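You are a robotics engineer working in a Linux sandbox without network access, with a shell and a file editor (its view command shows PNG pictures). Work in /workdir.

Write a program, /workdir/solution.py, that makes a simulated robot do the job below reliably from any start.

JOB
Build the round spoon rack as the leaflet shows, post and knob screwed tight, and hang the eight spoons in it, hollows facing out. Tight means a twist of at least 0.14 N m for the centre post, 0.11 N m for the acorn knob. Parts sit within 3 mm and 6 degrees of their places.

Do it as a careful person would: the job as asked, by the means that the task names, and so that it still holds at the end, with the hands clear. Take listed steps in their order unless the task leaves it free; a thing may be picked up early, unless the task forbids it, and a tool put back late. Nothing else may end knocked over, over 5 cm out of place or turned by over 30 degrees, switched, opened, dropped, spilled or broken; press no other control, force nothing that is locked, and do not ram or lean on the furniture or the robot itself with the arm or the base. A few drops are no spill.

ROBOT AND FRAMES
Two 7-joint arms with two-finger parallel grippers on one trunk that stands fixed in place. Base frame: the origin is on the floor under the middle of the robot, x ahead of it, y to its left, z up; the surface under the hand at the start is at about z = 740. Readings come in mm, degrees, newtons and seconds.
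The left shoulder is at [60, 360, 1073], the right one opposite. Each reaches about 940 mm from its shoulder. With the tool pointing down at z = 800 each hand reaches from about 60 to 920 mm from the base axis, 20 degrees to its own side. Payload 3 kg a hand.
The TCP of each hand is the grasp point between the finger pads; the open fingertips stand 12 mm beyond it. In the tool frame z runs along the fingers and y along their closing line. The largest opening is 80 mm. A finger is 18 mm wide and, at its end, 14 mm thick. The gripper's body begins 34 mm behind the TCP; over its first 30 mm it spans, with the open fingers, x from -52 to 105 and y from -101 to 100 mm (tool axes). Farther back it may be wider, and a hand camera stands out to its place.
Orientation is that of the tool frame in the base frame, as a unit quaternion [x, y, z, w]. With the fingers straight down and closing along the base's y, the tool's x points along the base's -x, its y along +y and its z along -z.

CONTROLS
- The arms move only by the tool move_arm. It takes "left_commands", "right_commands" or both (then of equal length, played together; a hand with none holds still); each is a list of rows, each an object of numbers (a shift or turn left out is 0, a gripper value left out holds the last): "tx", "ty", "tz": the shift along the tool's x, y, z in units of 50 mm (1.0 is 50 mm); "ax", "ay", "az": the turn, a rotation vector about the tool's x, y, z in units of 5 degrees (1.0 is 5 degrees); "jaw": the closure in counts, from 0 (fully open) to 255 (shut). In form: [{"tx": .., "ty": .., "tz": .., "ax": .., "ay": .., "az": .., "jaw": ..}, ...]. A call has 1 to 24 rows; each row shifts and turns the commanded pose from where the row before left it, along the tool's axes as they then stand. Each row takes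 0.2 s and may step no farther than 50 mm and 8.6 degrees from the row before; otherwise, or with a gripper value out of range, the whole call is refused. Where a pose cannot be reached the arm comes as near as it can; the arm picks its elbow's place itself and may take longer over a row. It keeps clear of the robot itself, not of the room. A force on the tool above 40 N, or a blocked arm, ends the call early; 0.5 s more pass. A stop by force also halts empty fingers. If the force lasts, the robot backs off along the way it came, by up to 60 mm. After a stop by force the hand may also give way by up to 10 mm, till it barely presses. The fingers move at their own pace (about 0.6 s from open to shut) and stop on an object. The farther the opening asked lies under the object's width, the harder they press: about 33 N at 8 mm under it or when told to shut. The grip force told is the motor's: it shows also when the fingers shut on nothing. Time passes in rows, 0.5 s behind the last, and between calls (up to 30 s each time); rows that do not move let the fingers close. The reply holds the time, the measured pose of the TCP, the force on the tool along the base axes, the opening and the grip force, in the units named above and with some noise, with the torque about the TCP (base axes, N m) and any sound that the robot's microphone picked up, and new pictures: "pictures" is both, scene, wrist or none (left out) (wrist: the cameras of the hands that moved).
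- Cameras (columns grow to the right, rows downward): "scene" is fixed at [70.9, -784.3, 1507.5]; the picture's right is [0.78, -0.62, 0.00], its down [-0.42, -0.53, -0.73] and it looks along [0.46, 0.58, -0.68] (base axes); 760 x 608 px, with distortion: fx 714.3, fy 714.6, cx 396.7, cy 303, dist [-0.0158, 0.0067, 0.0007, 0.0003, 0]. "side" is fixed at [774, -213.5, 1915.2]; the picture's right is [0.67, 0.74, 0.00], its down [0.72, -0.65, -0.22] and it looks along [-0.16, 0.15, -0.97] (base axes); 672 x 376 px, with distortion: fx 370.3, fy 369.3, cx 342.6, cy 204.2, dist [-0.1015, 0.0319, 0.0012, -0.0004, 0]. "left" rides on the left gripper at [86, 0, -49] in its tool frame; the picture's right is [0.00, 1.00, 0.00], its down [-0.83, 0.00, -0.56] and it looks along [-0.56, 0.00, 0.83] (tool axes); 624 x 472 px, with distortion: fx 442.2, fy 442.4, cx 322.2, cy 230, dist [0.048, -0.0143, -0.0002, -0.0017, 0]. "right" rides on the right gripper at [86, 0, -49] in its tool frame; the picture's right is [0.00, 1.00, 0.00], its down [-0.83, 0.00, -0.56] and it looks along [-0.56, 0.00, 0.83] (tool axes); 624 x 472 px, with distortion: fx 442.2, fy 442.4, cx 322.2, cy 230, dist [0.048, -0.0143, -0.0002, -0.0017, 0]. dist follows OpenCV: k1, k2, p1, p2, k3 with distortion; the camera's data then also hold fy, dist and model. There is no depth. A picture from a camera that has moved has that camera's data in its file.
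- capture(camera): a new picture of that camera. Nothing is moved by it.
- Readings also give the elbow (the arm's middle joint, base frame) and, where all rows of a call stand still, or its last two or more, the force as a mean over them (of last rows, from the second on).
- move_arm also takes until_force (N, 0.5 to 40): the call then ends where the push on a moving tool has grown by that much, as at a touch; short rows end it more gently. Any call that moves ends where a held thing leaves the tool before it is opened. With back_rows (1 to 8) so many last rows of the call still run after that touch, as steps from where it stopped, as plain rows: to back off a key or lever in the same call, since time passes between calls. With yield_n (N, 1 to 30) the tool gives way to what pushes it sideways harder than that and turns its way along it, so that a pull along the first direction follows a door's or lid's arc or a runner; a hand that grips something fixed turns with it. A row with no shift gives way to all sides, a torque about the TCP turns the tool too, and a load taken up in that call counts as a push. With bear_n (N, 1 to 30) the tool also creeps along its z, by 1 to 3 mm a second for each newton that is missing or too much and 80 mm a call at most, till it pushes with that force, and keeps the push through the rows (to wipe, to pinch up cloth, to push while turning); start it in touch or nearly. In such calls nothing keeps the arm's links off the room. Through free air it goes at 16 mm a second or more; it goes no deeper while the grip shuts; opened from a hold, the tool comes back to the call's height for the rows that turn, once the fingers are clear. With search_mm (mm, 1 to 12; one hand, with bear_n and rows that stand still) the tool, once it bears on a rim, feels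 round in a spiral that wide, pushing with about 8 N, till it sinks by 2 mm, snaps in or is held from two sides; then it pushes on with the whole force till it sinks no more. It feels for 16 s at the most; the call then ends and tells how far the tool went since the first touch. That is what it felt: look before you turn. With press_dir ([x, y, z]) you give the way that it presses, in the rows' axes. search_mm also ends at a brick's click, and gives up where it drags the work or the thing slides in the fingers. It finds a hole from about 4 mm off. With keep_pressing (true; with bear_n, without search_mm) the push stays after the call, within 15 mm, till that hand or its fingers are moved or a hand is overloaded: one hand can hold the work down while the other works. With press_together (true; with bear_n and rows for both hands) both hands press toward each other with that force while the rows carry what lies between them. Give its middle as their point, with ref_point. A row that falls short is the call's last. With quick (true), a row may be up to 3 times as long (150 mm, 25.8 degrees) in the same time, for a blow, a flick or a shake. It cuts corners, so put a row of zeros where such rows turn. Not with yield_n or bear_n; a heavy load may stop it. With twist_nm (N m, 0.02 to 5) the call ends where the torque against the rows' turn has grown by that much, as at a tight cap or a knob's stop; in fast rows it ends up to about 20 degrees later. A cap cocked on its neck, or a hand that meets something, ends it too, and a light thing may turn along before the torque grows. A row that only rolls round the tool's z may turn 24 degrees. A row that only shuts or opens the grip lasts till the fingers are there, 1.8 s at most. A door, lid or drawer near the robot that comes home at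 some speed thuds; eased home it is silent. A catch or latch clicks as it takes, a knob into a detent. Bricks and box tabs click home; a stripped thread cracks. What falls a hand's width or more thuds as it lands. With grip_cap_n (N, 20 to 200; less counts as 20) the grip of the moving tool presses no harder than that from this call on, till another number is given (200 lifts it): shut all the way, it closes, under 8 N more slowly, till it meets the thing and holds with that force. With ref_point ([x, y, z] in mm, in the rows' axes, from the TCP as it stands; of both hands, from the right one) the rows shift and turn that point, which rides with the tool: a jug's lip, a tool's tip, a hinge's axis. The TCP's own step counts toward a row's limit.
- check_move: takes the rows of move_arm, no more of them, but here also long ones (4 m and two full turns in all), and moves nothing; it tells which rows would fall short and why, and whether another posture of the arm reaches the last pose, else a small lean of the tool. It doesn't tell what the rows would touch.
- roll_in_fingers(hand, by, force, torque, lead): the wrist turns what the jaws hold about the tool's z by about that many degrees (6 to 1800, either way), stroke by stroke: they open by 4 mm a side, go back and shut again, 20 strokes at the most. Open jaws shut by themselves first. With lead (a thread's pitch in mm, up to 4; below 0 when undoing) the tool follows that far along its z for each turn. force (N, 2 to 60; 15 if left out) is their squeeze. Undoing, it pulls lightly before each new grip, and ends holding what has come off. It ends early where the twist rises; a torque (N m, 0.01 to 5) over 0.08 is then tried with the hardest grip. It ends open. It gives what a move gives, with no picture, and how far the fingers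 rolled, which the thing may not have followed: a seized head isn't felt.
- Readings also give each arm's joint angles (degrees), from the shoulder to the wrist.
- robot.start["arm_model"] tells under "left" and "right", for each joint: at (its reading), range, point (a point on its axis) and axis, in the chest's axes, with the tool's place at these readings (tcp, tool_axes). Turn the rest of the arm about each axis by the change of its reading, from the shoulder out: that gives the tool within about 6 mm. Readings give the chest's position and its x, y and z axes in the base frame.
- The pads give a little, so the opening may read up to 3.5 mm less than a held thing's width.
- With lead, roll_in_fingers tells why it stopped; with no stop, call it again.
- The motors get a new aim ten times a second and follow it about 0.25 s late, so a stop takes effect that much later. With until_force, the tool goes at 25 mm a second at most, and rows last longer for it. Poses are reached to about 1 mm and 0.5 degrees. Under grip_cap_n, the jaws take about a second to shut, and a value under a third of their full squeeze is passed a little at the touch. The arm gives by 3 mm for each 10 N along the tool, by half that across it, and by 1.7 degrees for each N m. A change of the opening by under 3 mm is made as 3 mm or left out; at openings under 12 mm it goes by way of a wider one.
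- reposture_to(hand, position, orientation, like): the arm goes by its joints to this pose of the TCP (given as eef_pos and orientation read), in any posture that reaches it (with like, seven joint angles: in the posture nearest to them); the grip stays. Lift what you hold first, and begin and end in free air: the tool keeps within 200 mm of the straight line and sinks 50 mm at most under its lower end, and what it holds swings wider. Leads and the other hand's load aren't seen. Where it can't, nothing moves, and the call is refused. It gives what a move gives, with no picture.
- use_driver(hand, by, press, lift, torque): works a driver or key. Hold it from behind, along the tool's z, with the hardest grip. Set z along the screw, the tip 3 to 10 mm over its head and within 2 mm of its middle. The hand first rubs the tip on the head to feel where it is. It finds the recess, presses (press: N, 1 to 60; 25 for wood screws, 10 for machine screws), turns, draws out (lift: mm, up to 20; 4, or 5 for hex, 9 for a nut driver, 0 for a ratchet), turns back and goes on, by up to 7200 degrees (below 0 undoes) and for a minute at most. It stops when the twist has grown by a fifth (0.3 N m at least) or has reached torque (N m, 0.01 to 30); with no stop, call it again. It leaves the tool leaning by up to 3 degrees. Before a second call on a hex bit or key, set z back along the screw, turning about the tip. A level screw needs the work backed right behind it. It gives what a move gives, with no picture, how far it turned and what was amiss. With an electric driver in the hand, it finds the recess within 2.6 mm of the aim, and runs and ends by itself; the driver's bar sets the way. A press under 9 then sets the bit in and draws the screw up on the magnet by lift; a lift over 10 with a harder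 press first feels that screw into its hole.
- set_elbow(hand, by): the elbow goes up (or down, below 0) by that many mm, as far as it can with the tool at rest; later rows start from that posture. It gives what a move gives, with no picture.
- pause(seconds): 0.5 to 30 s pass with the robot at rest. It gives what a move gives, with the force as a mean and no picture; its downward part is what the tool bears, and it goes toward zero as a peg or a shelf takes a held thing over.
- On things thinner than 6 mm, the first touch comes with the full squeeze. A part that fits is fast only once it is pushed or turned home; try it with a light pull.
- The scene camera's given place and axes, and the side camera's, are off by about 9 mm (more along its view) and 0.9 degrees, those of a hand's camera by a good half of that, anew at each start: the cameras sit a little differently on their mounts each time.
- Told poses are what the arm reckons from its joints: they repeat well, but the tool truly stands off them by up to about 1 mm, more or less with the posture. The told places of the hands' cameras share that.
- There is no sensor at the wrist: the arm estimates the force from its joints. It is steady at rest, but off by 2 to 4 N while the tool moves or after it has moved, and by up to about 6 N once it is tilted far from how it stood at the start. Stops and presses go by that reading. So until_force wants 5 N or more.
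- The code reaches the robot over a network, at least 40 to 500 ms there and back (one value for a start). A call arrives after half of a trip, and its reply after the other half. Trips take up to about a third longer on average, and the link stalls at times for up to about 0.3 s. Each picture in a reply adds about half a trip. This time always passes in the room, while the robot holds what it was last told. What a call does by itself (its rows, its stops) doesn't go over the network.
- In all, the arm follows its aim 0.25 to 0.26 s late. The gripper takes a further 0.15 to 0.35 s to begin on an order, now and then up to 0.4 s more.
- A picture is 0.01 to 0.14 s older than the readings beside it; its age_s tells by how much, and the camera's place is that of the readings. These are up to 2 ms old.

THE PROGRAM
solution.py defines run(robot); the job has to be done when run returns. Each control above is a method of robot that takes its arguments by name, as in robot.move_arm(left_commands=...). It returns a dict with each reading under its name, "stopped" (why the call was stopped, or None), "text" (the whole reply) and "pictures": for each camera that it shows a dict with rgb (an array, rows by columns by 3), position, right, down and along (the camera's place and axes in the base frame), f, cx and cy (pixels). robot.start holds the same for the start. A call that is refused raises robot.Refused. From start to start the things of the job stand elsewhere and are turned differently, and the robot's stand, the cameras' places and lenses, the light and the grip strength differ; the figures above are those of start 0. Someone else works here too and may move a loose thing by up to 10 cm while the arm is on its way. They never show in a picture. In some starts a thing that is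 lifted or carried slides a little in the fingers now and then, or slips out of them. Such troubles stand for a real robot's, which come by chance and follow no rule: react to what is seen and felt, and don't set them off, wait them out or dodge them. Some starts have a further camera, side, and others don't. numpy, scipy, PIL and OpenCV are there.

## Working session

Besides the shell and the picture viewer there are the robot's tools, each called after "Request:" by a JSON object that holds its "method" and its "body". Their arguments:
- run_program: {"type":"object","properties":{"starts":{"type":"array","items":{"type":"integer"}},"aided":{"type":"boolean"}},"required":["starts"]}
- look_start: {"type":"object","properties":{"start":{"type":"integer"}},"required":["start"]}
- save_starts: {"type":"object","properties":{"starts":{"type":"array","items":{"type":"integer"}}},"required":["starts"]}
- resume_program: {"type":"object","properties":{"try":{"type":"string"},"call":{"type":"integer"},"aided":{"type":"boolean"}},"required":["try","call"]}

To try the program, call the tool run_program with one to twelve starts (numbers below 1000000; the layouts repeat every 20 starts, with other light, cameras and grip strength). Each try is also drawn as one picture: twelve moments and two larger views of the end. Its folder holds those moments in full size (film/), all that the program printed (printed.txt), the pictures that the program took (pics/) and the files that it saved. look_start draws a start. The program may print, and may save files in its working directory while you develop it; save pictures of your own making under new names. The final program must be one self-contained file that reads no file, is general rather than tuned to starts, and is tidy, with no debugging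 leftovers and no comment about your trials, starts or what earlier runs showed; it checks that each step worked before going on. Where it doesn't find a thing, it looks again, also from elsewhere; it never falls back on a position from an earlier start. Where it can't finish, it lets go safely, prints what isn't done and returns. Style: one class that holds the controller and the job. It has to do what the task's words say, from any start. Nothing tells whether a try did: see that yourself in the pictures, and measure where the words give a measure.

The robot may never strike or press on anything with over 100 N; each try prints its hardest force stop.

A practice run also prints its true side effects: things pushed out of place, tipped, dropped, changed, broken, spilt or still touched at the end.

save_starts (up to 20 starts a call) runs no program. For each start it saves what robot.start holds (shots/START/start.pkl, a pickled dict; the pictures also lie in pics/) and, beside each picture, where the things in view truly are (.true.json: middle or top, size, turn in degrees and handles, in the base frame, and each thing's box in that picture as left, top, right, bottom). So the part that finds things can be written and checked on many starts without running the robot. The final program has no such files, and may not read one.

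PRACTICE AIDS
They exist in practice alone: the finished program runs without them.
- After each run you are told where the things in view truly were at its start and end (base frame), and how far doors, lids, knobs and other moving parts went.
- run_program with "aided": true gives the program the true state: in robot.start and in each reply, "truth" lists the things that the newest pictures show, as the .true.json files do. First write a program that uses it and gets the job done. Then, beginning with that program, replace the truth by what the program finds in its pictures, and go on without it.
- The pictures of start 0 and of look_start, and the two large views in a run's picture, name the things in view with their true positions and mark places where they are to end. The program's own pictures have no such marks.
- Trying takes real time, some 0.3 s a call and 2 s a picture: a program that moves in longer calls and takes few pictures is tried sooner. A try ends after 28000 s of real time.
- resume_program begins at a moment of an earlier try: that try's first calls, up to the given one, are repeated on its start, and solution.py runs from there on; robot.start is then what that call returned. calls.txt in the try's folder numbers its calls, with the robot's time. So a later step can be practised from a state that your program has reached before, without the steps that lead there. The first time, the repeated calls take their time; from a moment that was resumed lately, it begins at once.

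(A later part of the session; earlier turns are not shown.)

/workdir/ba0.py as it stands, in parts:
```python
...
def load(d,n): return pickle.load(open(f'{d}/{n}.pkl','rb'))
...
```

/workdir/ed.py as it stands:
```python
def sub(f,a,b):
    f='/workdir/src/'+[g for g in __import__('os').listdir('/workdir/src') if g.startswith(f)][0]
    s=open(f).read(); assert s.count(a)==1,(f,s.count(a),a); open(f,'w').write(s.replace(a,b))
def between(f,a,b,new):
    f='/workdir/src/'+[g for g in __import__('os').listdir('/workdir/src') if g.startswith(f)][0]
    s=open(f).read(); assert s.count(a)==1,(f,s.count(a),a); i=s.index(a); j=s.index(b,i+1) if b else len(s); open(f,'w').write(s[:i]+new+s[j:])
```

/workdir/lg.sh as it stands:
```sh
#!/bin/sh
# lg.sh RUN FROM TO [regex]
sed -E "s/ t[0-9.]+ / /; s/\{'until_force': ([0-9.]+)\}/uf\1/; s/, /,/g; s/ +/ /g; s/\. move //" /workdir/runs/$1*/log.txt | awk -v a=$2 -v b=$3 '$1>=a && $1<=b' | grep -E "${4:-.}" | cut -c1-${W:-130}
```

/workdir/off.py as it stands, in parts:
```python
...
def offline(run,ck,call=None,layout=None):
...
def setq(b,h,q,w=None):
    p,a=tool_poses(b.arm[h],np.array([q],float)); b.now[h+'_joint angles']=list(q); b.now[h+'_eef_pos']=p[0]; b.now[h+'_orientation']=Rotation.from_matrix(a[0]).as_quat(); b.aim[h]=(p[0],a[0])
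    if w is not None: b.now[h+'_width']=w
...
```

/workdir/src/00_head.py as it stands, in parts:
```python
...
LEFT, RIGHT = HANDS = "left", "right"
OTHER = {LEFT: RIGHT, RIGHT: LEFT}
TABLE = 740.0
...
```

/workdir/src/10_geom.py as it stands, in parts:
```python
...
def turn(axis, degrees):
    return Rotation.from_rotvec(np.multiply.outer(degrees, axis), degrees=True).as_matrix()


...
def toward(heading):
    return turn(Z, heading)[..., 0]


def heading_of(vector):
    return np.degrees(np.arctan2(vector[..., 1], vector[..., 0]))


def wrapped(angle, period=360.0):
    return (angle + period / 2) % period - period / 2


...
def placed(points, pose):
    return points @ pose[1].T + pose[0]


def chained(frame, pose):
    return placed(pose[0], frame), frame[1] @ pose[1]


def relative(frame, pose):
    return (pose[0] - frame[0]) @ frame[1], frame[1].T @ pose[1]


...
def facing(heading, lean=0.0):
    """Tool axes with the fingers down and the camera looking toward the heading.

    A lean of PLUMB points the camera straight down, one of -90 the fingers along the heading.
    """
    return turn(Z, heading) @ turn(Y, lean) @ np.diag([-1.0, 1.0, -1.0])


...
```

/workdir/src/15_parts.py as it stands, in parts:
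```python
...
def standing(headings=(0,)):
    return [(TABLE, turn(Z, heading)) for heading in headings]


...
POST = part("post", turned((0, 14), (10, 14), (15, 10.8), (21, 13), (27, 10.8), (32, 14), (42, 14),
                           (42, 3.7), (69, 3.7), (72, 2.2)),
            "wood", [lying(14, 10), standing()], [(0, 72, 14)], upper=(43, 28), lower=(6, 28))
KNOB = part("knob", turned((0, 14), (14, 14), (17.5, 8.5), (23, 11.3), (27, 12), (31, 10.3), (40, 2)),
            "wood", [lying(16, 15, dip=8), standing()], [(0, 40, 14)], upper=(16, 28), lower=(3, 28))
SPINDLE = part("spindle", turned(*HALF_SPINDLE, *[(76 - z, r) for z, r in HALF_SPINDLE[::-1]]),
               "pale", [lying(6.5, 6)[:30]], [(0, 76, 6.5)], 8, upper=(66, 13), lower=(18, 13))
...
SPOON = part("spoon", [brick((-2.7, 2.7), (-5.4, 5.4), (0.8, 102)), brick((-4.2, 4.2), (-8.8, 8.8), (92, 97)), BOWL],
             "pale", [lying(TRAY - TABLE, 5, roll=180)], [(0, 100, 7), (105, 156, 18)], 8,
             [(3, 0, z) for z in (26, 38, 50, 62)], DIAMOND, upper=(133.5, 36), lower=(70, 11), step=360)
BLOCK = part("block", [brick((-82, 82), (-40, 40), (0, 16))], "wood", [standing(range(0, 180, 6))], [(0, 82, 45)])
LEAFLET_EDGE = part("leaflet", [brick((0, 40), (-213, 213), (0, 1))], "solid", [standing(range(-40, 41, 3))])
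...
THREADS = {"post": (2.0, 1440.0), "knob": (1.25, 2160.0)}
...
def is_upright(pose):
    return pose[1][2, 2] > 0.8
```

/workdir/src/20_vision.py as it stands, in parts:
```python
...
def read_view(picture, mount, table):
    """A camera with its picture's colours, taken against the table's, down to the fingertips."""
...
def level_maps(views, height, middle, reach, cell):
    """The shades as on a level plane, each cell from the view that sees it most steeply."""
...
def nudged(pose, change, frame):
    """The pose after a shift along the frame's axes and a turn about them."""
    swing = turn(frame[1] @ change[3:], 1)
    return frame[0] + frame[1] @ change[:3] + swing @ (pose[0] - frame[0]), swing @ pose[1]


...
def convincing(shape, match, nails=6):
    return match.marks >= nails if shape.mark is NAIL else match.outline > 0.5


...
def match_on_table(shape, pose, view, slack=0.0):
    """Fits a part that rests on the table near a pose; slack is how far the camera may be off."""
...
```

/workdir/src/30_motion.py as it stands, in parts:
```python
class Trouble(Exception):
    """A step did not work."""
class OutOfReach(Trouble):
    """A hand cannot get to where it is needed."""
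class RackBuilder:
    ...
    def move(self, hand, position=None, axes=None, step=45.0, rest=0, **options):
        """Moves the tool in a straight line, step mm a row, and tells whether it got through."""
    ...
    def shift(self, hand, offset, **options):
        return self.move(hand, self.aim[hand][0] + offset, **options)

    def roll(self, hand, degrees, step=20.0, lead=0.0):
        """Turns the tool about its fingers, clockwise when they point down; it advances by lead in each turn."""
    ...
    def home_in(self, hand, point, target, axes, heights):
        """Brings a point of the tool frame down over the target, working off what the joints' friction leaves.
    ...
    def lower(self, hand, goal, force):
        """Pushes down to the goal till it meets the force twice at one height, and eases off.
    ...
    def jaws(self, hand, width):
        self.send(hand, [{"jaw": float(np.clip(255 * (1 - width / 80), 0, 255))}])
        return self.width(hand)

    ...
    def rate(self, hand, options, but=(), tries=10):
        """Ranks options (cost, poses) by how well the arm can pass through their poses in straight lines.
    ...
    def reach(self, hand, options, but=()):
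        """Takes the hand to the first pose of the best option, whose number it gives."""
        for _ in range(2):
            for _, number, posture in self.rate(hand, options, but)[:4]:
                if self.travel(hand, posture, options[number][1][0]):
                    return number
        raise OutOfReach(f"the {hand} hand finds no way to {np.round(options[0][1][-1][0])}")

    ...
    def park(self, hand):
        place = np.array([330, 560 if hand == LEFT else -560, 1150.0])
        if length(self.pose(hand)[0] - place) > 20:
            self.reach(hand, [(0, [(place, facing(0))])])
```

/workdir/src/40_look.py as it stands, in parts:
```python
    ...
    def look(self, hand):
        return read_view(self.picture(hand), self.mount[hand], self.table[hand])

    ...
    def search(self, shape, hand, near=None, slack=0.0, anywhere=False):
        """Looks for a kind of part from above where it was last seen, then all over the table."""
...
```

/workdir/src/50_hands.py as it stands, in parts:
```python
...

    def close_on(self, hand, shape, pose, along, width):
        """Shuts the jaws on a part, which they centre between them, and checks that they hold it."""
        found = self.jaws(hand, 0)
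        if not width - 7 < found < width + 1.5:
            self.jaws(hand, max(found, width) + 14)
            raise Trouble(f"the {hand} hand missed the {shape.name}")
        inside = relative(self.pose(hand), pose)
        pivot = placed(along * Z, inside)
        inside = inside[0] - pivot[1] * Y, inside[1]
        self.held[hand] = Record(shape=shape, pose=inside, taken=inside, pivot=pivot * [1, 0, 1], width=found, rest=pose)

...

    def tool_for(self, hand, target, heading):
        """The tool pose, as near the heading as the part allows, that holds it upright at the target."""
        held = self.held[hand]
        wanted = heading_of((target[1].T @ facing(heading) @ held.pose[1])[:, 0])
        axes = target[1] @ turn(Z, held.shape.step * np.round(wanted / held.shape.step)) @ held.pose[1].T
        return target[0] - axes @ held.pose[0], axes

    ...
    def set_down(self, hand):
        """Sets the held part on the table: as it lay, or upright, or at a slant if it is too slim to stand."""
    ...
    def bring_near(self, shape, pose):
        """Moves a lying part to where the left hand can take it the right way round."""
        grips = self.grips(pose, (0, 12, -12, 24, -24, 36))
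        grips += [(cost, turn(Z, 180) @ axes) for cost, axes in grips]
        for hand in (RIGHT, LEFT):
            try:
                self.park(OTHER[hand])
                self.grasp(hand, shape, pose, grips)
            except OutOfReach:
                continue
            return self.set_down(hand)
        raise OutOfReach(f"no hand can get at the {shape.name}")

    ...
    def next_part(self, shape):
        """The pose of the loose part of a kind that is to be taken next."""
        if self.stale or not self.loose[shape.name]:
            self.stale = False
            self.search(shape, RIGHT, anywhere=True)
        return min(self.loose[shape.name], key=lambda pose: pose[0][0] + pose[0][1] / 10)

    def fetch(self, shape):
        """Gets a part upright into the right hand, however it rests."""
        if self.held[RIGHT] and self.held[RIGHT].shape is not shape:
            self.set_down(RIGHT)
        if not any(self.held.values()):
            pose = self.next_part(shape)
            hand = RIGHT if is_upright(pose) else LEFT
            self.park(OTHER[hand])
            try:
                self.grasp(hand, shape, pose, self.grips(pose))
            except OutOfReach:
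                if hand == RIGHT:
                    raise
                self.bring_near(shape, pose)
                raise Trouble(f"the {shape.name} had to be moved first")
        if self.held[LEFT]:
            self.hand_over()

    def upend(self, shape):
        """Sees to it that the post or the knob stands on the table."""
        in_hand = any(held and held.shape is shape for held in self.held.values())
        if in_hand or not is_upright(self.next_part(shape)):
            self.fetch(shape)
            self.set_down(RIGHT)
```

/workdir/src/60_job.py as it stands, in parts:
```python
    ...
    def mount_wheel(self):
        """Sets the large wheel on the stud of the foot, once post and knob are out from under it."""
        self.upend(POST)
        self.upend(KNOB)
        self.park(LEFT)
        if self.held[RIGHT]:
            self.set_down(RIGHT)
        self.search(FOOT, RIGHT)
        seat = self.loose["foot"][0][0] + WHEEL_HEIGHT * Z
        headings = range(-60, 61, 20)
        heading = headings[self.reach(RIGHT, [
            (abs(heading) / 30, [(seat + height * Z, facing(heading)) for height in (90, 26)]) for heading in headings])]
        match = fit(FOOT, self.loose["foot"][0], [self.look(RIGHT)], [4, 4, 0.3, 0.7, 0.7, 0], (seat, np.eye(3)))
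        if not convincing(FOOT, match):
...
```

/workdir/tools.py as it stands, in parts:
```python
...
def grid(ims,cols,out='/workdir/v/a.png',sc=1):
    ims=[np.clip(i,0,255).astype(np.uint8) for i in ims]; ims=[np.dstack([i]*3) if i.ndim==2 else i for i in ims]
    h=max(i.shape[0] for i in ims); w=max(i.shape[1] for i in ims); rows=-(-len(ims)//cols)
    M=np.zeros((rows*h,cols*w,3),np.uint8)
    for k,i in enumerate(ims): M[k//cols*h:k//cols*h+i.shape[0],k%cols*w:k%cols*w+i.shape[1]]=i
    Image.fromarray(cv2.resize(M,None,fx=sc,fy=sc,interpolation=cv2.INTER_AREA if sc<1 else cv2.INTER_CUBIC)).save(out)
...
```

Request:
{"method": "run_program", "body": {"starts": [21,22,23,24,25,26]}}

```text
start 21: the program ran to its end; ended at 147 s after 81 calls; force stops 0; side effects: none; picture: runs/035_start21/film.png
truly, at the start (base frame, mm): spoon rack foot middle [470.0, -24.0, 819.0], turned -86.0 degrees; large spoon wheel middle [524.0, -319.0, 753.0], turned 176.0 degrees; small crown wheel middle [364.0, -527.0, 751.0], turned 109.0 degrees; boxwood spindle middle [301.0, -222.0, 784.0], turned -93.0 degrees; boxwood spindle middle [299.0, -264.0, 784.0], turned -93.0 degrees; boxwood spindle middle [297.0, -306.0, 784.0], turned -93.0 degrees; boxwood spindle middle [295.0, -348.0, 784.0], turned -93.0 degrees; boxwood spindle middle [345.0, -224.0, 784.0], turned -93.0 degrees; boxwood spindle middle [343.0, -266.0, 784.0], turned -93.0 degrees; boxwood spindle middle [341.0, -308.0, 784.0], turned -93.0 degrees; boxwood spindle middle [339.0, -350.0, 784.0], turned -93.0 degrees; boxwood spoon middle [360.0, 290.0, 756.0], turned -88.0 degrees; boxwood spoon middle [361.0, 232.0, 756.0], turned -88.0 degrees; boxwood spoon middle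 [363.0, 175.0, 756.0], turned -88.0 degrees; boxwood spoon middle [365.0, 117.0, 756.0], turned -88.0 degrees; boxwood spoon middle [565.0, 310.0, 756.0], turned -96.0 degrees
truly, at the end (base frame, mm): spoon rack foot middle [470.0, -24.0, 819.0], turned -86.0 degrees; large spoon wheel middle [524.0, -319.0, 753.0], turned 176.0 degrees; small crown wheel middle [364.0, -527.0, 751.0], turned 109.0 degrees; boxwood spindle middle [301.0, -222.0, 784.0], turned -93.0 degrees; boxwood spindle middle [299.0, -264.0, 784.0], turned -93.0 degrees; boxwood spindle middle [297.0, -306.0, 784.0], turned -93.0 degrees; boxwood spindle middle [295.0, -348.0, 784.0], turned -93.0 degrees; boxwood spindle middle [345.0, -224.0, 784.0], turned -93.0 degrees; boxwood spindle middle [343.0, -266.0, 784.0], turned -93.0 degrees; boxwood spindle middle [341.0, -308.0, 784.0], turned -93.0 degrees; boxwood spindle middle [339.0, -350.0, 784.0], turned -93.0 degrees; boxwood spoon middle [360.0, 290.0, 756.0], turned -88.0 degrees; boxwood spoon middle [361.0, 232.0, 756.0], turned -88.0 degrees; boxwood spoon middle [363.0, 175.0, 756.0], turned -88.0 degrees; boxwood spoon middle [365.0, 117.0, 756.0], turned -88.0 degrees; boxwood spoon middle [565.0, 310.0, 756.0], turned -96.0 degrees
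Trouble: no hand can get at the knob.

start 22: the program ran to its end; ended at 224 s after 133 calls; force stops 0; side effects: none; picture: runs/035_start22/film.png
truly, at the start (base frame, mm): spoon rack foot middle [483.0, -97.0, 819.0], turned 68.0 degrees; large spoon wheel middle [519.0, -311.0, 753.0], turned -90.0 degrees; small crown wheel middle [459.0, -504.0, 751.0], turned -105.0 degrees; boxwood spindle middle [320.0, -229.0, 784.0], turned -81.0 degrees; boxwood spindle middle [327.0, -271.0, 784.0], turned -81.0 degrees; boxwood spindle middle [333.0, -312.0, 784.0], turned -81.0 degrees; boxwood spindle middle [340.0, -354.0, 784.0], turned -81.0 degrees; boxwood spindle middle [364.0, -222.0, 784.0], turned -81.0 degrees; boxwood spindle middle [370.0, -264.0, 784.0], turned -81.0 degrees; boxwood spindle middle [377.0, -305.0, 784.0], turned -81.0 degrees; boxwood spindle middle [383.0, -347.0, 784.0], turned -81.0 degrees; boxwood spoon middle [367.0, 341.0, 756.0], turned -102.0 degrees; boxwood spoon middle [355.0, 285.0, 756.0], turned -102.0 degrees; boxwood spoon middle [343.0, 228.0, 756.0], turned -102.0 degrees; boxwood spoon middle [331.0, 171.0, 756.0], turned -102.0 degrees; boxwood spoon middle [584.0, 326.0, 756.0], turned -88.0 degrees
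truly, at the end (base frame, mm): spoon rack foot middle [483.0, -97.0, 819.0], turned 68.0 degrees; large spoon wheel middle [483.0, -97.0, 878.0], turned -67.0 degrees; small crown wheel middle [459.0, -504.0, 751.0], turned -105.0 degrees; boxwood spindle middle [320.0, -229.0, 784.0], turned -81.0 degrees; boxwood spindle middle [327.0, -271.0, 784.0], turned -81.0 degrees; boxwood spindle middle [333.0, -312.0, 784.0], turned -81.0 degrees; boxwood spindle middle [340.0, -354.0, 784.0], turned -81.0 degrees; boxwood spindle middle [364.0, -222.0, 784.0], turned -81.0 degrees; boxwood spindle middle [370.0, -264.0, 784.0], turned -81.0 degrees; boxwood spindle middle [377.0, -305.0, 784.0], turned -81.0 degrees; boxwood spindle middle [383.0, -347.0, 784.0], turned -81.0 degrees; boxwood spoon middle [367.0, 341.0, 756.0], turned -102.0 degrees; boxwood spoon middle [355.0, 285.0, 756.0], turned -102.0 degrees; boxwood spoon middle [343.0, 228.0, 756.0], turned -102.0 degrees; boxwood spoon middle [331.0, 171.0, 756.0], turned -102.0 degrees; boxwood spoon middle [586.0, 268.0, 756.0], turned -88.0 degrees

start 23: the program ran to its end; ended at 141 s after 81 calls; force stops 0; side effects: none; picture: runs/035_start23/film.png
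truly, at the start (base frame, mm): spoon rack foot middle [657.0, -112.0, 819.0], turned 20.0 degrees; large spoon wheel middle [734.0, -339.0, 753.0], turned -89.0 degrees; small crown wheel middle [499.0, -542.0, 751.0], turned -122.0 degrees; boxwood spindle middle [453.0, -224.0, 784.0], turned -101.0 degrees; boxwood spindle middle [446.0, -265.0, 784.0], turned -101.0 degrees; boxwood spindle middle [438.0, -306.0, 784.0], turned -101.0 degrees; boxwood spindle middle [430.0, -348.0, 784.0], turned -101.0 degrees; boxwood spindle middle [497.0, -232.0, 784.0], turned -101.0 degrees; boxwood spindle middle [489.0, -273.0, 784.0], turned -101.0 degrees; boxwood spindle middle [481.0, -315.0, 784.0], turned -101.0 degrees; boxwood spindle middle [474.0, -356.0, 784.0], turned -101.0 degrees; boxwood spoon middle [489.0, 322.0, 756.0], turned -81.0 degrees; boxwood spoon middle [498.0, 265.0, 756.0], turned -81.0 degrees; boxwood spoon middle [507.0, 208.0, 756.0], turned -81.0 degrees; boxwood spoon middle [516.0, 150.0, 756.0], turned -81.0 degrees; boxwood spoon middle [705.0, 276.0, 756.0], turned -94.0 degrees
truly, at the end (base frame, mm): spoon rack foot middle [657.0, -112.0, 819.0], turned 20.0 degrees; large spoon wheel middle [734.0, -339.0, 753.0], turned -89.0 degrees; small crown wheel middle [499.0, -542.0, 751.0], turned -122.0 degrees; boxwood spindle middle [453.0, -224.0, 784.0], turned -101.0 degrees; boxwood spindle middle [446.0, -265.0, 784.0], turned -101.0 degrees; boxwood spindle middle [438.0, -306.0, 784.0], turned -101.0 degrees; boxwood spindle middle [430.0, -348.0, 784.0], turned -101.0 degrees; boxwood spindle middle [497.0, -232.0, 784.0], turned -101.0 degrees; boxwood spindle middle [489.0, -273.0, 784.0], turned -101.0 degrees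; boxwood spindle middle [481.0, -315.0, 784.0], turned -101.0 degrees; boxwood spindle middle [474.0, -356.0, 784.0], turned -101.0 degrees; boxwood spoon middle [498.0, 265.0, 756.0], turned -81.0 degrees; boxwood spoon middle [507.0, 208.0, 756.0], turned -81.0 degrees; boxwood spoon middle [516.0, 150.0, 756.0], turned -81.0 degrees; boxwood spoon middle [705.0, 276.0, 756.0], turned -94.0 degrees; boxwood spoon middle [701.0, 218.0, 756.0], turned -94.0 degrees
Trouble: no hand can get at the knob.

start 24: the program ran to its end; ended at 105 s after 61 calls; force stops 0; side effects: none; picture: runs/035_start24/film.png
truly, at the start (base frame, mm): spoon rack foot middle [597.0, -12.0, 819.0], turned 65.0 degrees; large spoon wheel middle [636.0, -330.0, 753.0], turned -89.0 degrees; small crown wheel middle [434.0, -450.0, 751.0], turned -78.0 degrees; boxwood spindle middle [401.0, -143.0, 784.0], turned -102.0 degrees; boxwood spindle middle [393.0, -184.0, 784.0], turned -102.0 degrees; boxwood spindle middle [384.0, -225.0, 784.0], turned -102.0 degrees; boxwood spindle middle [376.0, -266.0, 784.0], turned -102.0 degrees; boxwood spindle middle [444.0, -152.0, 784.0], turned -102.0 degrees; boxwood spindle middle [436.0, -193.0, 784.0], turned -102.0 degrees; boxwood spindle middle [428.0, -234.0, 784.0], turned -102.0 degrees; boxwood spindle middle [419.0, -275.0, 784.0], turned -102.0 degrees; boxwood spoon middle [443.0, 309.0, 756.0], turned -90.0 degrees; boxwood spoon middle [443.0, 251.0, 756.0], turned -90.0 degrees; boxwood spoon middle [443.0, 193.0, 756.0], turned -90.0 degrees; boxwood spoon middle [443.0, 135.0, 756.0], turned -90.0 degrees; boxwood spoon middle [660.0, 299.0, 756.0], turned -89.0 degrees
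truly, at the end (base frame, mm): spoon rack foot middle [597.0, -12.0, 819.0], turned 65.0 degrees; large spoon wheel middle [636.0, -330.0, 753.0], turned -89.0 degrees; small crown wheel middle [434.0, -450.0, 751.0], turned -78.0 degrees; boxwood spindle middle [401.0, -143.0, 784.0], turned -102.0 degrees; boxwood spindle middle [393.0, -184.0, 784.0], turned -102.0 degrees; boxwood spindle middle [384.0, -225.0, 784.0], turned -102.0 degrees; boxwood spindle middle [376.0, -266.0, 784.0], turned -102.0 degrees; boxwood spindle middle [444.0, -152.0, 784.0], turned -102.0 degrees; boxwood spindle middle [436.0, -193.0, 784.0], turned -102.0 degrees; boxwood spindle middle [428.0, -234.0, 784.0], turned -102.0 degrees; boxwood spindle middle [419.0, -275.0, 784.0], turned -102.0 degrees; boxwood spoon middle [443.0, 309.0, 756.0], turned -90.0 degrees; boxwood spoon middle [443.0, 251.0, 756.0], turned -90.0 degrees; boxwood spoon middle [443.0, 193.0, 756.0], turned -90.0 degrees; boxwood spoon middle [443.0, 135.0, 756.0], turned -90.0 degrees; boxwood spoon middle [660.0, 299.0, 756.0], turned -89.0 degrees
Trouble: the post slipped out of the right hand.

start 25: the program ran to its end; ended at 93 s after 51 calls; force stops 0; side effects: none; picture: runs/035_start25/film.png
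truly, at the start (base frame, mm): spoon rack foot middle [580.0, -60.0, 819.0], turned -173.0 degrees; large spoon wheel middle [613.0, -296.0, 753.0], turned 87.0 degrees; small crown wheel middle [418.0, -485.0, 751.0], turned -79.0 degrees; boxwood spindle middle [418.0, -191.0, 784.0], turned -92.0 degrees; boxwood spindle middle [417.0, -233.0, 784.0], turned -92.0 degrees; boxwood spindle middle [415.0, -275.0, 784.0], turned -92.0 degrees; boxwood spindle middle [414.0, -317.0, 784.0], turned -92.0 degrees; boxwood spindle middle [462.0, -193.0, 784.0], turned -92.0 degrees; boxwood spindle middle [461.0, -235.0, 784.0], turned -92.0 degrees; boxwood spindle middle [459.0, -277.0, 784.0], turned -92.0 degrees; boxwood spindle middle [458.0, -319.0, 784.0], turned -92.0 degrees; boxwood spoon middle [461.0, 232.0, 756.0], turned -91.0 degrees; boxwood spoon middle [460.0, 174.0, 756.0], turned -91.0 degrees; boxwood spoon middle [459.0, 116.0, 756.0], turned -91.0 degrees; boxwood spoon middle [457.0, 58.0, 756.0], turned -91.0 degrees; boxwood spoon middle [646.0, 302.0, 756.0], turned -90.0 degrees
truly, at the end (base frame, mm): spoon rack foot middle [580.0, -60.0, 819.0], turned -173.0 degrees; large spoon wheel middle [613.0, -296.0, 753.0], turned 87.0 degrees; small crown wheel middle [418.0, -485.0, 751.0], turned -79.0 degrees; boxwood spindle middle [418.0, -191.0, 784.0], turned -92.0 degrees; boxwood spindle middle [417.0, -233.0, 784.0], turned -92.0 degrees; boxwood spindle middle [415.0, -275.0, 784.0], turned -92.0 degrees; boxwood spindle middle [414.0, -317.0, 784.0], turned -92.0 degrees; boxwood spindle middle [462.0, -193.0, 784.0], turned -92.0 degrees; boxwood spindle middle [461.0, -235.0, 784.0], turned -92.0 degrees; boxwood spindle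 middle [459.0, -277.0, 784.0], turned -92.0 degrees; boxwood spindle middle [458.0, -319.0, 784.0], turned -92.0 degrees; boxwood spoon middle [461.0, 232.0, 756.0], turned -91.0 degrees; boxwood spoon middle [460.0, 174.0, 756.0], turned -91.0 degrees; boxwood spoon middle [459.0, 116.0, 756.0], turned -91.0 degrees; boxwood spoon middle [457.0, 58.0, 756.0], turned -91.0 degrees; boxwood spoon middle [646.0, 302.0, 756.0], turned -90.0 degrees
Trouble: no hand can get at the post.

start 26: the program ran to its end; ended at 143 s after 80 calls; force stops 0; side effects: none; picture: runs/035_start26/film.png
truly, at the start (base frame, mm): spoon rack foot middle [554.0, -174.0, 819.0], turned 5.0 degrees; large spoon wheel middle [642.0, -373.0, 753.0], turned -87.0 degrees; small crown wheel middle [472.0, -562.0, 751.0], turned -87.0 degrees; boxwood spindle middle [371.0, -187.0, 784.0], turned -91.0 degrees; boxwood spindle middle [371.0, -228.0, 784.0], turned -91.0 degrees; boxwood spindle middle [370.0, -270.0, 784.0], turned -91.0 degrees; boxwood spindle middle [369.0, -312.0, 784.0], turned -91.0 degrees; boxwood spindle middle [415.0, -187.0, 784.0], turned -91.0 degrees; boxwood spindle middle [415.0, -229.0, 784.0], turned -91.0 degrees; boxwood spindle middle [414.0, -271.0, 784.0], turned -91.0 degrees; boxwood spindle middle [413.0, -313.0, 784.0], turned -91.0 degrees; boxwood spoon middle [464.0, 276.0, 756.0], turned -92.0 degrees; boxwood spoon middle [463.0, 218.0, 756.0], turned -92.0 degrees; boxwood spoon middle [461.0, 160.0, 756.0], turned -92.0 degrees; boxwood spoon middle [460.0, 102.0, 756.0], turned -92.0 degrees; boxwood spoon middle [650.0, 262.0, 756.0], turned -95.0 degrees
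truly, at the end (base frame, mm): spoon rack foot middle [554.0, -174.0, 819.0], turned 5.0 degrees; large spoon wheel middle [642.0, -373.0, 753.0], turned -87.0 degrees; small crown wheel middle [472.0, -562.0, 751.0], turned -87.0 degrees; boxwood spindle middle [371.0, -187.0, 784.0], turned -91.0 degrees; boxwood spindle middle [371.0, -228.0, 784.0], turned -91.0 degrees; boxwood spindle middle [370.0, -270.0, 784.0], turned -91.0 degrees; boxwood spindle middle [369.0, -312.0, 784.0], turned -91.0 degrees; boxwood spindle middle [415.0, -187.0, 784.0], turned -91.0 degrees; boxwood spindle middle [415.0, -229.0, 784.0], turned -91.0 degrees; boxwood spindle middle [414.0, -271.0, 784.0], turned -91.0 degrees; boxwood spindle middle [413.0, -313.0, 784.0], turned -91.0 degrees; boxwood spoon middle [464.0, 276.0, 756.0], turned -92.0 degrees; boxwood spoon middle [463.0, 218.0, 756.0], turned -92.0 degrees; boxwood spoon middle [461.0, 160.0, 756.0], turned -92.0 degrees; boxwood spoon middle [460.0, 102.0, 756.0], turned -92.0 degrees; boxwood spoon middle [650.0, 262.0, 756.0], turned -95.0 degrees
Trouble: no hand can get at the knob.
```

```bash
cd /workdir; head -8 top.txt | cut -c1-100; for s in 21 22 23 24 25 26; do W=150 ./lg.sh 035_start$s 0 999 'wall|> grasp|! ' | tail -7 | cut -c1-120; echo; done
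```

```text
  PID USER      PR  NI    VIRT    RES    SHR S  %CPU  %MEM     TIME+ COMMAND
  443 root      20   0   45104  28024   5648 S   4.9   0.7   1:51.34 python3.13
 6206 agent     20   0    8484   5572   3316 R   4.9   0.1   0:00.01 top
    1 root      10 -10   65388  13596  10196 S   0.0   0.3   0:57.26 process_a+
    2 root      20   0       0      0      0 S   0.0   0.0   0:00.00 kthreadd
    3 root      20   0       0      0      0 S   0.0   0.0   0:00.00 pool_work+
  PID USER      PR  NI    VIRT    RES    SHR S  %CPU  %MEM     TIME+ COMMAND
 6225 agent     20   0  404512  92668  46912 R  14.3   2.3   0:00.43 python3.13
 80 > grasp left knob ([323.4,-152.8,756.0],<x-159.2 z[53.0,20.2,-8.0]>) ((0.00,<x-159.2 z[0.0,0.0,-57.3]>),(2.40,<x-159
 81 ! grasp OutOfReach the left hand finds no way to [ 326. -152. 758.]
 81 ! bring_near OutOfReach no hand can get at the knob
 81 ! fetch OutOfReach no hand can get at the knob
 81 ! upend OutOfReach no hand can get at the knob
 81 ! mount_wheel OutOfReach no hand can get at the knob
 81 wall 178 cpu 30 {'reposture_to': 68,'capture': 15,'move_arm': 38}

 0 wall 0 cpu 1 {}
 44 wall 100 cpu 26 {'reposture_to': 41,'capture': 14}
 44 > grasp left post ([292.8,-120.4,754.0],<x136.1 z[-41.3,39.7,0.0]>) ((0.00,<x-43.9 z[0.0,0.0,-57.3]>),(2.40,<x-43.9 
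 77 > grasp left knob ([322.4,-8.5,756.0],<x-52.8 z[-34.3,45.2,-8.0]>) ((0.00,<x-52.8 z[0.0,0.0,-57.3]>),(2.40,<x-52.8 z
 112 > grasp right wheel ([518.9,-311.2,740.0],<x-0.1 z[0.0,0.0,57.3]>) ((0.25,<x-157.6 z[0.0,0.0,-57.3]>),(0.75,<x-112.
 133 wall 256 cpu 31 {'reposture_to': 100,'capture': 19,'move_arm': 89}

 80 > grasp left knob ([500.3,-29.0,756.0],<x56.0 z[-31.8,-47.0,-8.0]>) ((0.00,<x56.0 z[0.0,0.0,-57.3]>),(2.40,<x56.0 z[
 81 ! grasp OutOfReach the left hand finds no way to [499. -31. 758.]
 81 ! bring_near OutOfReach no hand can get at the knob
 81 ! fetch OutOfReach no hand can get at the knob
 81 ! upend OutOfReach no hand can get at the knob
 81 ! mount_wheel OutOfReach no hand can get at the knob
 81 wall 170 cpu 29 {'reposture_to': 66,'capture': 15,'move_arm': 34}

 49 > grasp right post ([680.8,-109.3,754.0],<x-51.3 z[35.8,-44.7,0.0]>) ((0.00,<x128.7 z[0.0,0.0,-57.3]>),(2.40,<x128.7
 60 ! grasp Trouble the post slipped out of the right hand
 60 ! bring_near Trouble the post slipped out of the right hand
 60 ! fetch Trouble the post slipped out of the right hand
 60 ! upend Trouble the post slipped out of the right hand
 60 ! mount_wheel Trouble the post slipped out of the right hand
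 61 wall 138 cpu 28 {'reposture_to': 48,'capture': 14,'move_arm': 16}

 50 > grasp left post ([407.3,-136.8,754.0],<x33.1 z[48.0,31.3,0.0]>) ((0.00,<x-146.9 z[0.0,0.0,-57.3]>),(2.40,<x-146.9 
 51 ! grasp OutOfReach the left hand finds no way to [ 412. -134. 756.]
 51 ! bring_near OutOfReach no hand can get at the post
 51 ! fetch OutOfReach no hand can get at the post
 51 ! upend OutOfReach no hand can get at the post
 51 ! mount_wheel OutOfReach no hand can get at the post
 51 wall 126 cpu 29 {'reposture_to': 46,'capture': 15,'move_arm': 8}

 79 > grasp left knob ([459.8,-106.5,756.0],<x-19.6 z[-53.5,19.0,-8.0]>) ((0.00,<x-19.6 z[0.0,0.0,-57.3]>),(2.40,<x-19.6
 80 ! grasp OutOfReach the left hand finds no way to [ 457. -105. 758.]
 80 ! bring_near OutOfReach no hand can get at the knob
 80 ! fetch OutOfReach no hand can get at the knob
 80 ! upend OutOfReach no hand can get at the knob
 80 ! mount_wheel OutOfReach no hand can get at the knob
 80 wall 164 cpu 29 {'reposture_to': 67,'capture': 14,'move_arm': 37}
```

```bash
cd /workdir && cat >> off.py <<'EOF'
def cks(run): return sorted(int(f.split('/ck')[-1][:-4]) for f in glob.glob(f'/workdir/runs/{run}/ck*.pkl'))
def pns(run): return sorted(int(f.split('/p')[-1][:-4]) for f in glob.glob(f'/workdir/runs/{run}/p[0-9]*.pkl'))
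def top(run,b,c,r=260,S=1.0,ns=None):
    vs=[]
    for n in ns or pns(run)[:8]:
        cam,p,mount,table=pickle.load(open(f'/workdir/runs/{run}/p{n}.pkl','rb')); p['rgb']=cv2.imdecode(p['rgb'],1)
        v=read_view(p,b.mount[cam],b.table[cam]); v.shades={k:np.float32(p['rgb'][:v.colour.shape[0],:,i]) for i,k in enumerate('rgb')}; vs.append(v)
    pl,m=level_maps(vs,750,np.array([*c[:2],0.]),r,1/S)
    im=np.dstack([m[k] for k in 'rgb'])[::-1,::-1]; return np.uint8(255*(im/255)**.7)
EOF
cat > t.py <<'EOF'
exec(open('tools.py').read()); exec(open('off.py').read())
ims=[]
for s in (21,22,23,24,25,26):
    run=f'035_start{s}'; b=offline(run,cks(run)[1]); f=b.loose['foot'][0][0]
    ims.append(top(run,b,f+[-50,-30,0],r=240))
grid(ims,3)
EOF
python3 t.py; ./lg.sh 035_start24 44 61 | cut -c1-140
```

```text
 45 . repo l [452.9,221.0,845.7] F[-0.7,-2.6,0.5] Tz-0.21 w79.9 q[9,15,8,134,7,58,12] 
 46 < calibrate spoon = {mount=[1.83,-3.75,-0.51,0.47,-0.21,-0.73] met=68 share=1.00}
 46 > take_stock (view3,view5,view7,view9,view13,view15,view17,view19)
 46 < attempt = True
 46 wall 116 cpu 28 {'reposture_to': 44,'capture': 14}
 46 > attempt mount_wheel
 46 > mount_wheel
 46 > upend post
 46 > fetch post
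 46 > grasp left post ([680.8,-109.3,754.0],<x-51.3 z[35.8,-44.7,0.0]>) ((0.00,<x128.7 z[0.0,0.0,-57.3]>),(2.40,<x128.7 z[9.3,7.4,
 47 l [452.5,221.0,845.6] F[-0.6,-2.3,0.5] Tz-0.13 w45.9 q[9,15,8,134,7,58,12] 
 47 ! grasp OutOfReach the left hand finds no way to [ 685. -114. 756.]
 47 > bring_near post ([680.8,-109.3,754.0],<x-51.3 z[35.8,-44.7,0.0]>)
 48 . repo l [461.0,419.4,1020.5] F[1.0,-0.9,-0.6] Tz0.07 w45.9 q[-4,-13,-4,139,-1,68,-8] 
 49 . repo l [330.0,561.0,1149.8] F[-0.5,-1.0,-0.6] Tz0.13 w45.9 q[-20,-42,-13,144,-9,77,-28] 
 49 > grasp right post ([680.8,-109.3,754.0],<x-51.3 z[35.8,-44.7,0.0]>) ((0.00,<x128.7 z[0.0,0.0,-57.3]>),(2.40,<x128.7 z[9.3,7.4
 50 r [329.6,-560.0,1149.6] F[-0.1,-0.5,0.5] Tz-0.07 w45.9 q[-18,-42,-15,144,-10,78,-27] 
 51 . repo r [592.0,-427.0,1070.6] F[-0.2,-0.2,-0.5] Tz-0.13 w45.9 q[-1,-2,-4,121,-9,61,-64] 
 52 . repo r [684.2,-113.3,841.2] F[0.8,0.7,0.1] Tz-0.02 w45.9 q[14,38,8,99,-7,43,-103] 
 54 r [684.4,-113.6,811.5] F[1.0,1.5,-0.1] Tz-0.05 w45.9 q[14,42,8,98,-8,41,-102] 
 54 > home_in right [0.0,0.0,0.0] [684.5,-113.8,756.5] <x-51.4 z[0.0,0.0,-57.3]> (14,6,0)
 55 r [684.8,-113.6,770.2] F[0.8,0.0,0.9] Tz-0.1 w45.9 q[15,46,8,96,-9,38,-102] uf14 
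 56 r [684.6,-113.7,763.1] F[0.9,0.2,1.0] Tz-0.18 w45.9 q[15,47,8,96,-9,37,-102] uf14 
 57 r [684.3,-113.8,756.6] F[0.5,0.0,1.3] Tz-0.13 w45.9 q[15,48,7,96,-9,36,-102] uf14 
 57 < home_in = [684.5,-114.1,756.5]
 57 > close_on right post ([680.8,-109.1,754.0],<x-51.4 z[35.8,-44.8,0.0]>) 6 28
 58 r [684.4,-113.7,756.7] F[0.5,-0.1,1.1] Tz-0.12 w27.0 q[15,48,7,96,-9,36,-102] 
 59 r [684.2,-114.0,786.1] F[-0.9,0.2,-1.6] Tz-0.23 w27.0 q[14,44,8,97,-9,39,-102] 
 60 r [684.0,-114.1,821.4] F[-0.9,-0.6,0.2] Tz-0.1 w0.0 q[14,40,9,98,-9,42,-102] STOP stopped in row 2 (right hand): the held thin
 60 ! grasp Trouble the post slipped out of the right hand
 60 ! bring_near Trouble the post slipped out of the right hand
 60 ! fetch Trouble the post slipped out of the right hand
 60 ! upend Trouble the post slipped out of the right hand
 60 ! mount_wheel Trouble the post slipped out of the right hand
 60 > back_off
 61 r [684.1,-114.0,821.5] F[-1.0,-0.5,0.4] Tz-0.09 w11.9 q[14,40,9,98,-9,42,-102] 
 61 < attempt = False
 61 wall 138 cpu 28 {'reposture_to': 48,'capture': 14,'move_arm': 16}
 61 > attempt <lambda>
 61 < attempt = True
```

View /workdir/v/a.png

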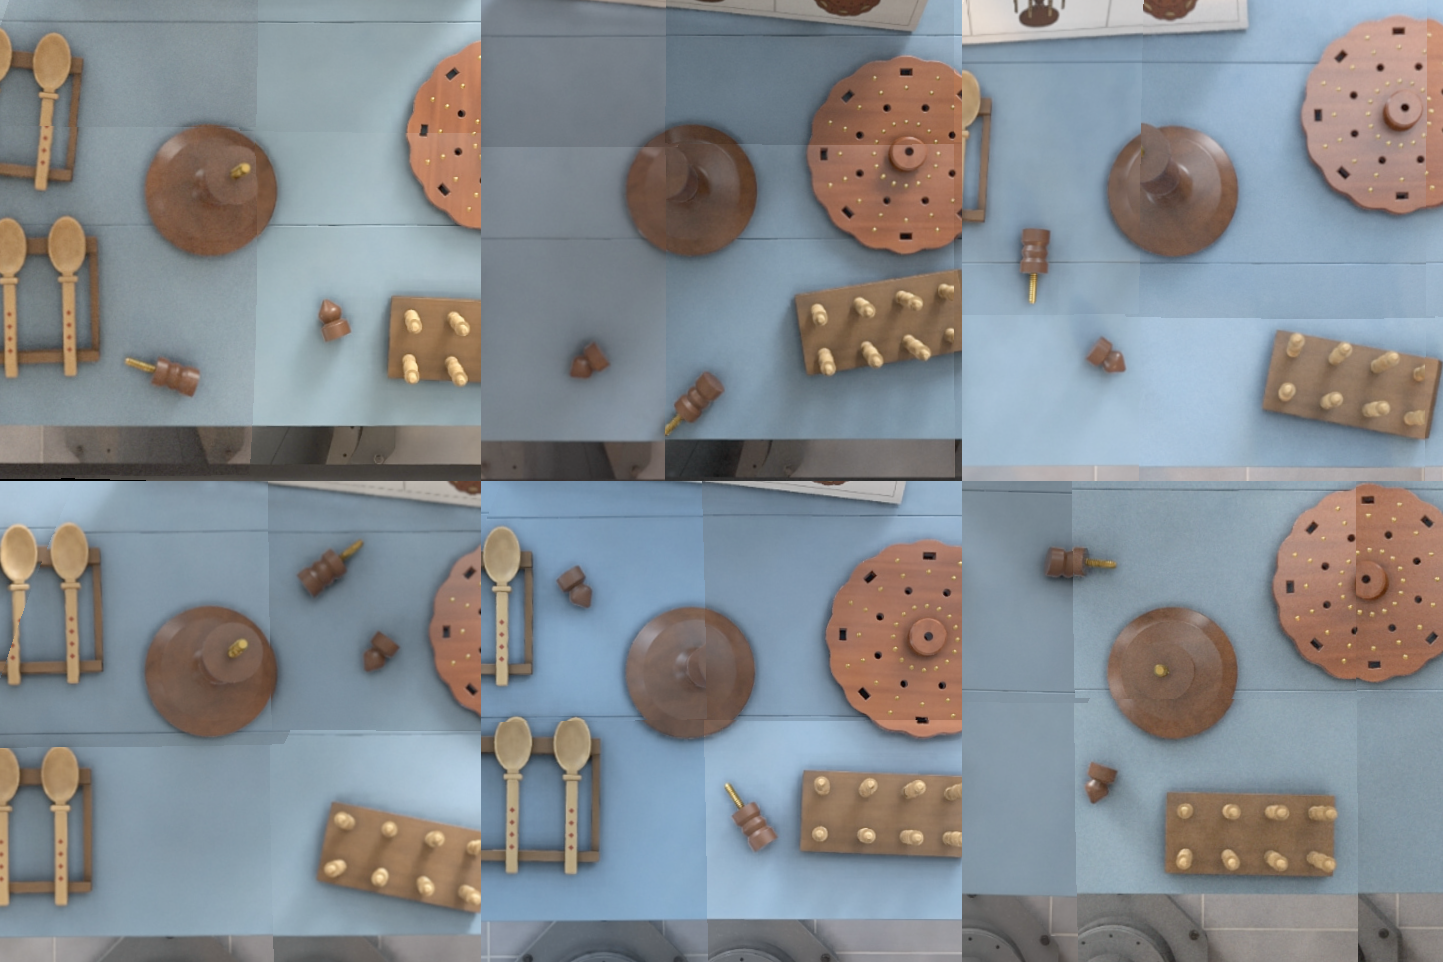

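```bash
cd /workdir && for r in 030_start0 035_start21 035_start22 035_start23 035_start24 035_start26; do grep -A1 -E '> close_on (left|right) (post|knob|wheel)' runs/$r/log.txt | grep -v '^--' | sed -E 's/.*close_on (\w)\w+ (\w+).* ([0-9.]+) [0-9]+$/\1 \2 \3/; s/.* (w[0-9.]+) .*/\1;/' | tr '\n' ' '; echo; done; grep -m1 -o 'STOP stopped in row 2.*' runs/035_start24/log.txt; cat > t.py <<'EOF'
exec(open('tools.py').read()); exec(open('off.py').read())
b=offline('035_start23',81); print(b.loose['post'],b.loose['knob'])
b=offline('035_start26',80); print(b.loose['post'],b.loose['knob'])
EOF
python3 t.py | grep -o "array(\[ *[0-9][^]]*\])"
```

```text
l post 6 w26.9; r post 43.00 w25.8; l knob 3 w25.9; r knob 30.00 w24.0; r wheel 26 w35.5; r post 43 w25.8; r post 43 w25.8; 
l post 6 w26.8; r post 43.00 w25.7; 
l post 6 w26.2; r post 43.00 w25.2; l knob 3 w26.9; r knob 30.00 w24.5; r wheel 26 w33.1; 
l post 6 w26.9; r post 43.00 w25.9; 
r post 6 w27.0; 
l post 6 w26.2; r post 43.00 w25.3; 
STOP stopped in row 2 (right hand): the held thing left the tool; the commanded pose is now the measured one 
array([440.,  12., 740.])
array([500.28, -29.04, 756.  ])
array([380., -12., 740.])
array([ 459.78, -106.48,  756.  ])
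```

```bash
cd /workdir && python3 - <<'EOF'
exec(open('ed.py').read())
sub('15','''[standing(range(0, 180, 6))], [(0, 82, 45)])''','''[standing(range(0, 180, 6))], [(0, 16, 42)])''')
between('50','''    def close_on''','''    def tool_for''','''    def close_on(self, hand, shape, pose, along, width, spare=1.5):
        """Shuts the jaws on a part, which they centre between them, and checks that they hold it."""
        found = self.jaws(hand, 0)
        if not width - 7 < found < width + spare:
            self.jaws(hand, max(found, width) + 14)
            raise Trouble(f"the {hand} hand missed the {shape.name}")
        inside = relative(self.pose(hand), pose)
        pivot = placed(along * Z, inside)
        inside = inside[0] - pivot[1] * Y, inside[1]
        self.held[hand] = Record(shape=shape, pose=inside, taken=inside, pivot=pivot * [1, 0, 1], width=found, rest=pose)

    def let_go(self, hand, lift, spare=14):
        self.held[hand], width = None, self.held[hand].width
        self.jaws(hand, width + spare)
        self.shift(hand, lift * Z, step=15)

    def grips(self, pose, leans=(0, -12, 10, -24), skews=(0,)):
        """The ways (cost, tool axes) to take a part from the table; more lean leaves no room to pass it on."""
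        if is_upright(pose):
            headings = wrapped(heading_of(pose[1][:, 0]) + np.arange(22.5, 360, 45))
            return [(abs(heading) / 90, facing(heading)) for heading in headings]
        return [(abs(lean) / 6 + abs(roll) / 5 + abs(wrapped(skew, 180)) / 8, turn(toward(heading), roll) @ facing(heading, lean))
                for skew in skews for heading in [heading_of(pose[1][:, 2]) + skew] for lean in leans for roll in (0, 12, -12)]

    def grasp(self, hand, shape, pose, grips, askew=False):
        """Takes a loose part from the table and lifts it. A part that is taken askew turns as the jaws shut."""
        along, width = shape.upper if is_upright(pose) else shape.lower
        hover = shape.height - along + 55 if is_upright(pose) else 85
        along = shape.middle[2] if askew else along

        def grip_point(pose):
            point = placed(along * Z, pose)
            return point if is_upright(pose) else np.r_[point[:2], max(point[2] + 2.5, TABLE + 13.5)]

        self.jaws(hand, width + (11 if width < 20 else 18) + 18 * askew)
        swings = range(0, 91, 15) if shape.name in THREADS and is_upright(pose) else (0,)
        options = [(cost, [(grip_point(pose) + hover * Z, axes)] + [(grip_point(pose), turn(Z, swing) @ axes) for swing in swings])
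                   for cost, axes in grips]
        axes = grips[self.reach(hand, options)][1]
        match = match_on_table(shape, pose, self.look(hand))
        if not convincing(shape, match):
            self.shift(hand, 60 * Z)
            self.search(shape, hand, placed(shape.middle, pose))
            raise Trouble(f"the {shape.name} is not where it was")
        self.loose[shape.name] = [match.pose if other is pose else other for other in self.loose[shape.name]]
        axes = turn(Z, wrapped(heading_of((match.pose[1] @ pose[1].T)[:, 0]), 45)) @ axes
        pose, point = match.pose, grip_point(match.pose)
        self.move(hand, point + (hover - 30) * Z, axes, step=20)
        self.home_in(hand, np.zeros(3), point, axes, (14, 6, 0))
        if askew:
            skew = wrapped(heading_of(axes[:, 1]) + 90 - heading_of(pose[1][:, 2]), 180)
            pose = nudged(pose, np.r_[0 * Z, skew * Z], (point, np.eye(3)))
        self.close_on(hand, shape, pose, along, width, 14 if askew else 1.5)
        if swings[-1]:
            centred, self.held[hand] = chained(self.pose(hand), self.held[hand].pose), None
            self.jaws(hand, width + 18)
            self.roll(hand, -swings[-1])
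            self.close_on(hand, shape, centred, along, width)
        self.loose[shape.name] = [other for other in self.loose[shape.name] if other is not match.pose]
        self.shift(hand, 30 * Z, step=10)
        self.shift(hand, (75 if shape is SPINDLE else 35) * Z, step=25)

''')
between('50','''        grips = self.grips(pose, (0, 12''','''        raise OutOfReach(f"no hand can''','''        ways = [(False, (0, 180)), (True, np.add.outer((0, 180), (0, 22, -22, 42, -42)).flat)]
        for (askew, skews), hand in product(ways[:1 if shape is SPOON else 2], (RIGHT, LEFT)):
            try:
                self.park(OTHER[hand])
                self.grasp(hand, shape, pose, self.grips(pose, (0, 15, -15, 30, -30), skews), askew)
            except OutOfReach:
                continue
            return self.set_down(hand)
''')
sub('50','''np.add.outer((0, 180), (0, 22, -22, 42, -42)).flat''','''np.add.outer((0, 180), (0, 22, -22, 42, -42)).ravel()''')
sub('60','''        self.upend(POST)
        self.upend(KNOB)
''','''        self.upend(KNOB)
        self.upend(POST)
''')
sub('50','''        if not any(self.held.values()):
            pose = self.next_part(shape)
            hand = RIGHT if is_upright(pose) else LEFT
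            self.park(OTHER[hand])
            try:
                self.grasp(hand, shape, pose, self.grips(pose))
            except OutOfReach:
                if hand == RIGHT:
                    raise
                self.bring_near(shape, pose)
                raise Trouble(f"the {shape.name} had to be moved first")
''','''        for may_move in (True, False):
            if not any(self.held.values()):
                pose = self.next_part(shape)
                hand = RIGHT if is_upright(pose) else LEFT
                self.park(OTHER[hand])
                try:
                    self.grasp(hand, shape, pose, self.grips(pose))
                except OutOfReach:
                    if hand == RIGHT or not may_move:
                        raise
                    self.bring_near(shape, pose)
''')
sub('50','''        return min(self.loose[shape.name], key=lambda pose: pose[0][0] + pose[0][1] / 10)''','''        return min(self.loose[shape.name], key=lambda pose: pose[0][0] + pose[0][1] / 10 + pose[0][2] * 20)''')
EOF
cat > t.py <<'EOF'
exec(open('tools.py').read()); exec(open('off.py').read())
for run in [f'035_start{s}' for s in (21,22,23,24,25,26)]+['030_start0']:
    b=offline(run,cks(run)[1])
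    for h in HANDS: setq(b,h,[-20,-42,-13,144,-9,77,-28],46)
    for sh in (KNOB,POST):
        pose=b.loose[sh.name][0]; s=f'{run} {sh.name} {pose[0][:2].round()} {heading_of(pose[1][:,2]):.0f}:'
        for name,hand,grips,along in [('L',LEFT,b.grips(pose),sh.lower[0])]+[(n+h[0],h,b.grips(pose,(0,15,-15,30,-30),sk),al) for n,sk,al in (('2',(0,180),sh.lower[0]),('s',np.add.outer((0, 180), (0, 22, -22, 42, -42)).ravel(),sh.middle[2])) for h in (RIGHT,LEFT)]:
            p=placed(along*Z,pose); p[2]=max(p[2]+2.5,753.5)
            r=b.rate(hand,[(c,[(p+85*Z,a),(p,a)]) for c,a in grips])
            s+=f' {name}={len(r)}'+(f'({r[0][0]:.1f})' if r else '')
        print(s)
EOF
python3 t.py
```

```text
035_start21 knob [ 323. -153.] 21: L=0 2r=3(8.6) 2l=2(9.8) sr=31(6.5) sl=21(6.7)
035_start21 post [278.  -8.] 72: L=9(7.3) 2r=11(6.3) 2l=9(7.3) sr=64(5.3) sl=61(4.7)
035_start22 knob [322.  -8.] 127: L=11(3.8) 2r=18(5.3) 2l=20(3.8) sr=75(5.6) sl=91(4.2)
035_start22 post [ 293. -120.] 136: L=7(7.4) 2r=13(8.9) 2l=11(6.6) sr=69(8.3) sl=50(6.9)
035_start23 knob [500. -29.] -124: L=9(2.9) 2r=24(2.6) 2l=18(2.9) sr=115(2.6) sl=101(3.0)
035_start23 post [617.  26.] 177: L=9(3.2) 2r=15(3.3) 2l=15(3.1) sr=78(3.2) sl=86(2.9)
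035_start24 knob [ 630. -193.] 144: L=4(4.6) 2r=23(2.7) 2l=7(4.1) sr=100(2.7) sl=36(4.5)
035_start24 post [ 681. -109.] -51: L=0 2r=10(3.0) 2l=3(6.0) sr=61(3.0) sl=8(10.1)
035_start25 knob [678.  63.] -147: L=12(3.2) 2r=8(3.5) 2l=18(3.2) sr=52(4.7) sl=71(3.2)
035_start25 post [ 407. -137.] 33: L=0 2r=0 2l=0 sr=23(7.3) sl=19(8.2)
035_start26 knob [ 460. -106.] 160: L=0 2r=1(9.1) 2l=1(9.7) sr=40(7.6) sl=41(8.4)
035_start26 post [663. -48.] -97: L=9(3.4) 2r=14(3.0) 2l=14(3.4) sr=68(2.9) sl=75(3.5)
030_start0 knob [567. -96.] 178: L=2(10.8) 2r=10(3.1) 2l=10(3.8) sr=78(3.4) sl=73(4.1)
030_start0 post [586.  40.] -145: L=10(3.0) 2r=16(3.2) 2l=15(3.0) sr=80(3.0) sl=70(3.0)
```

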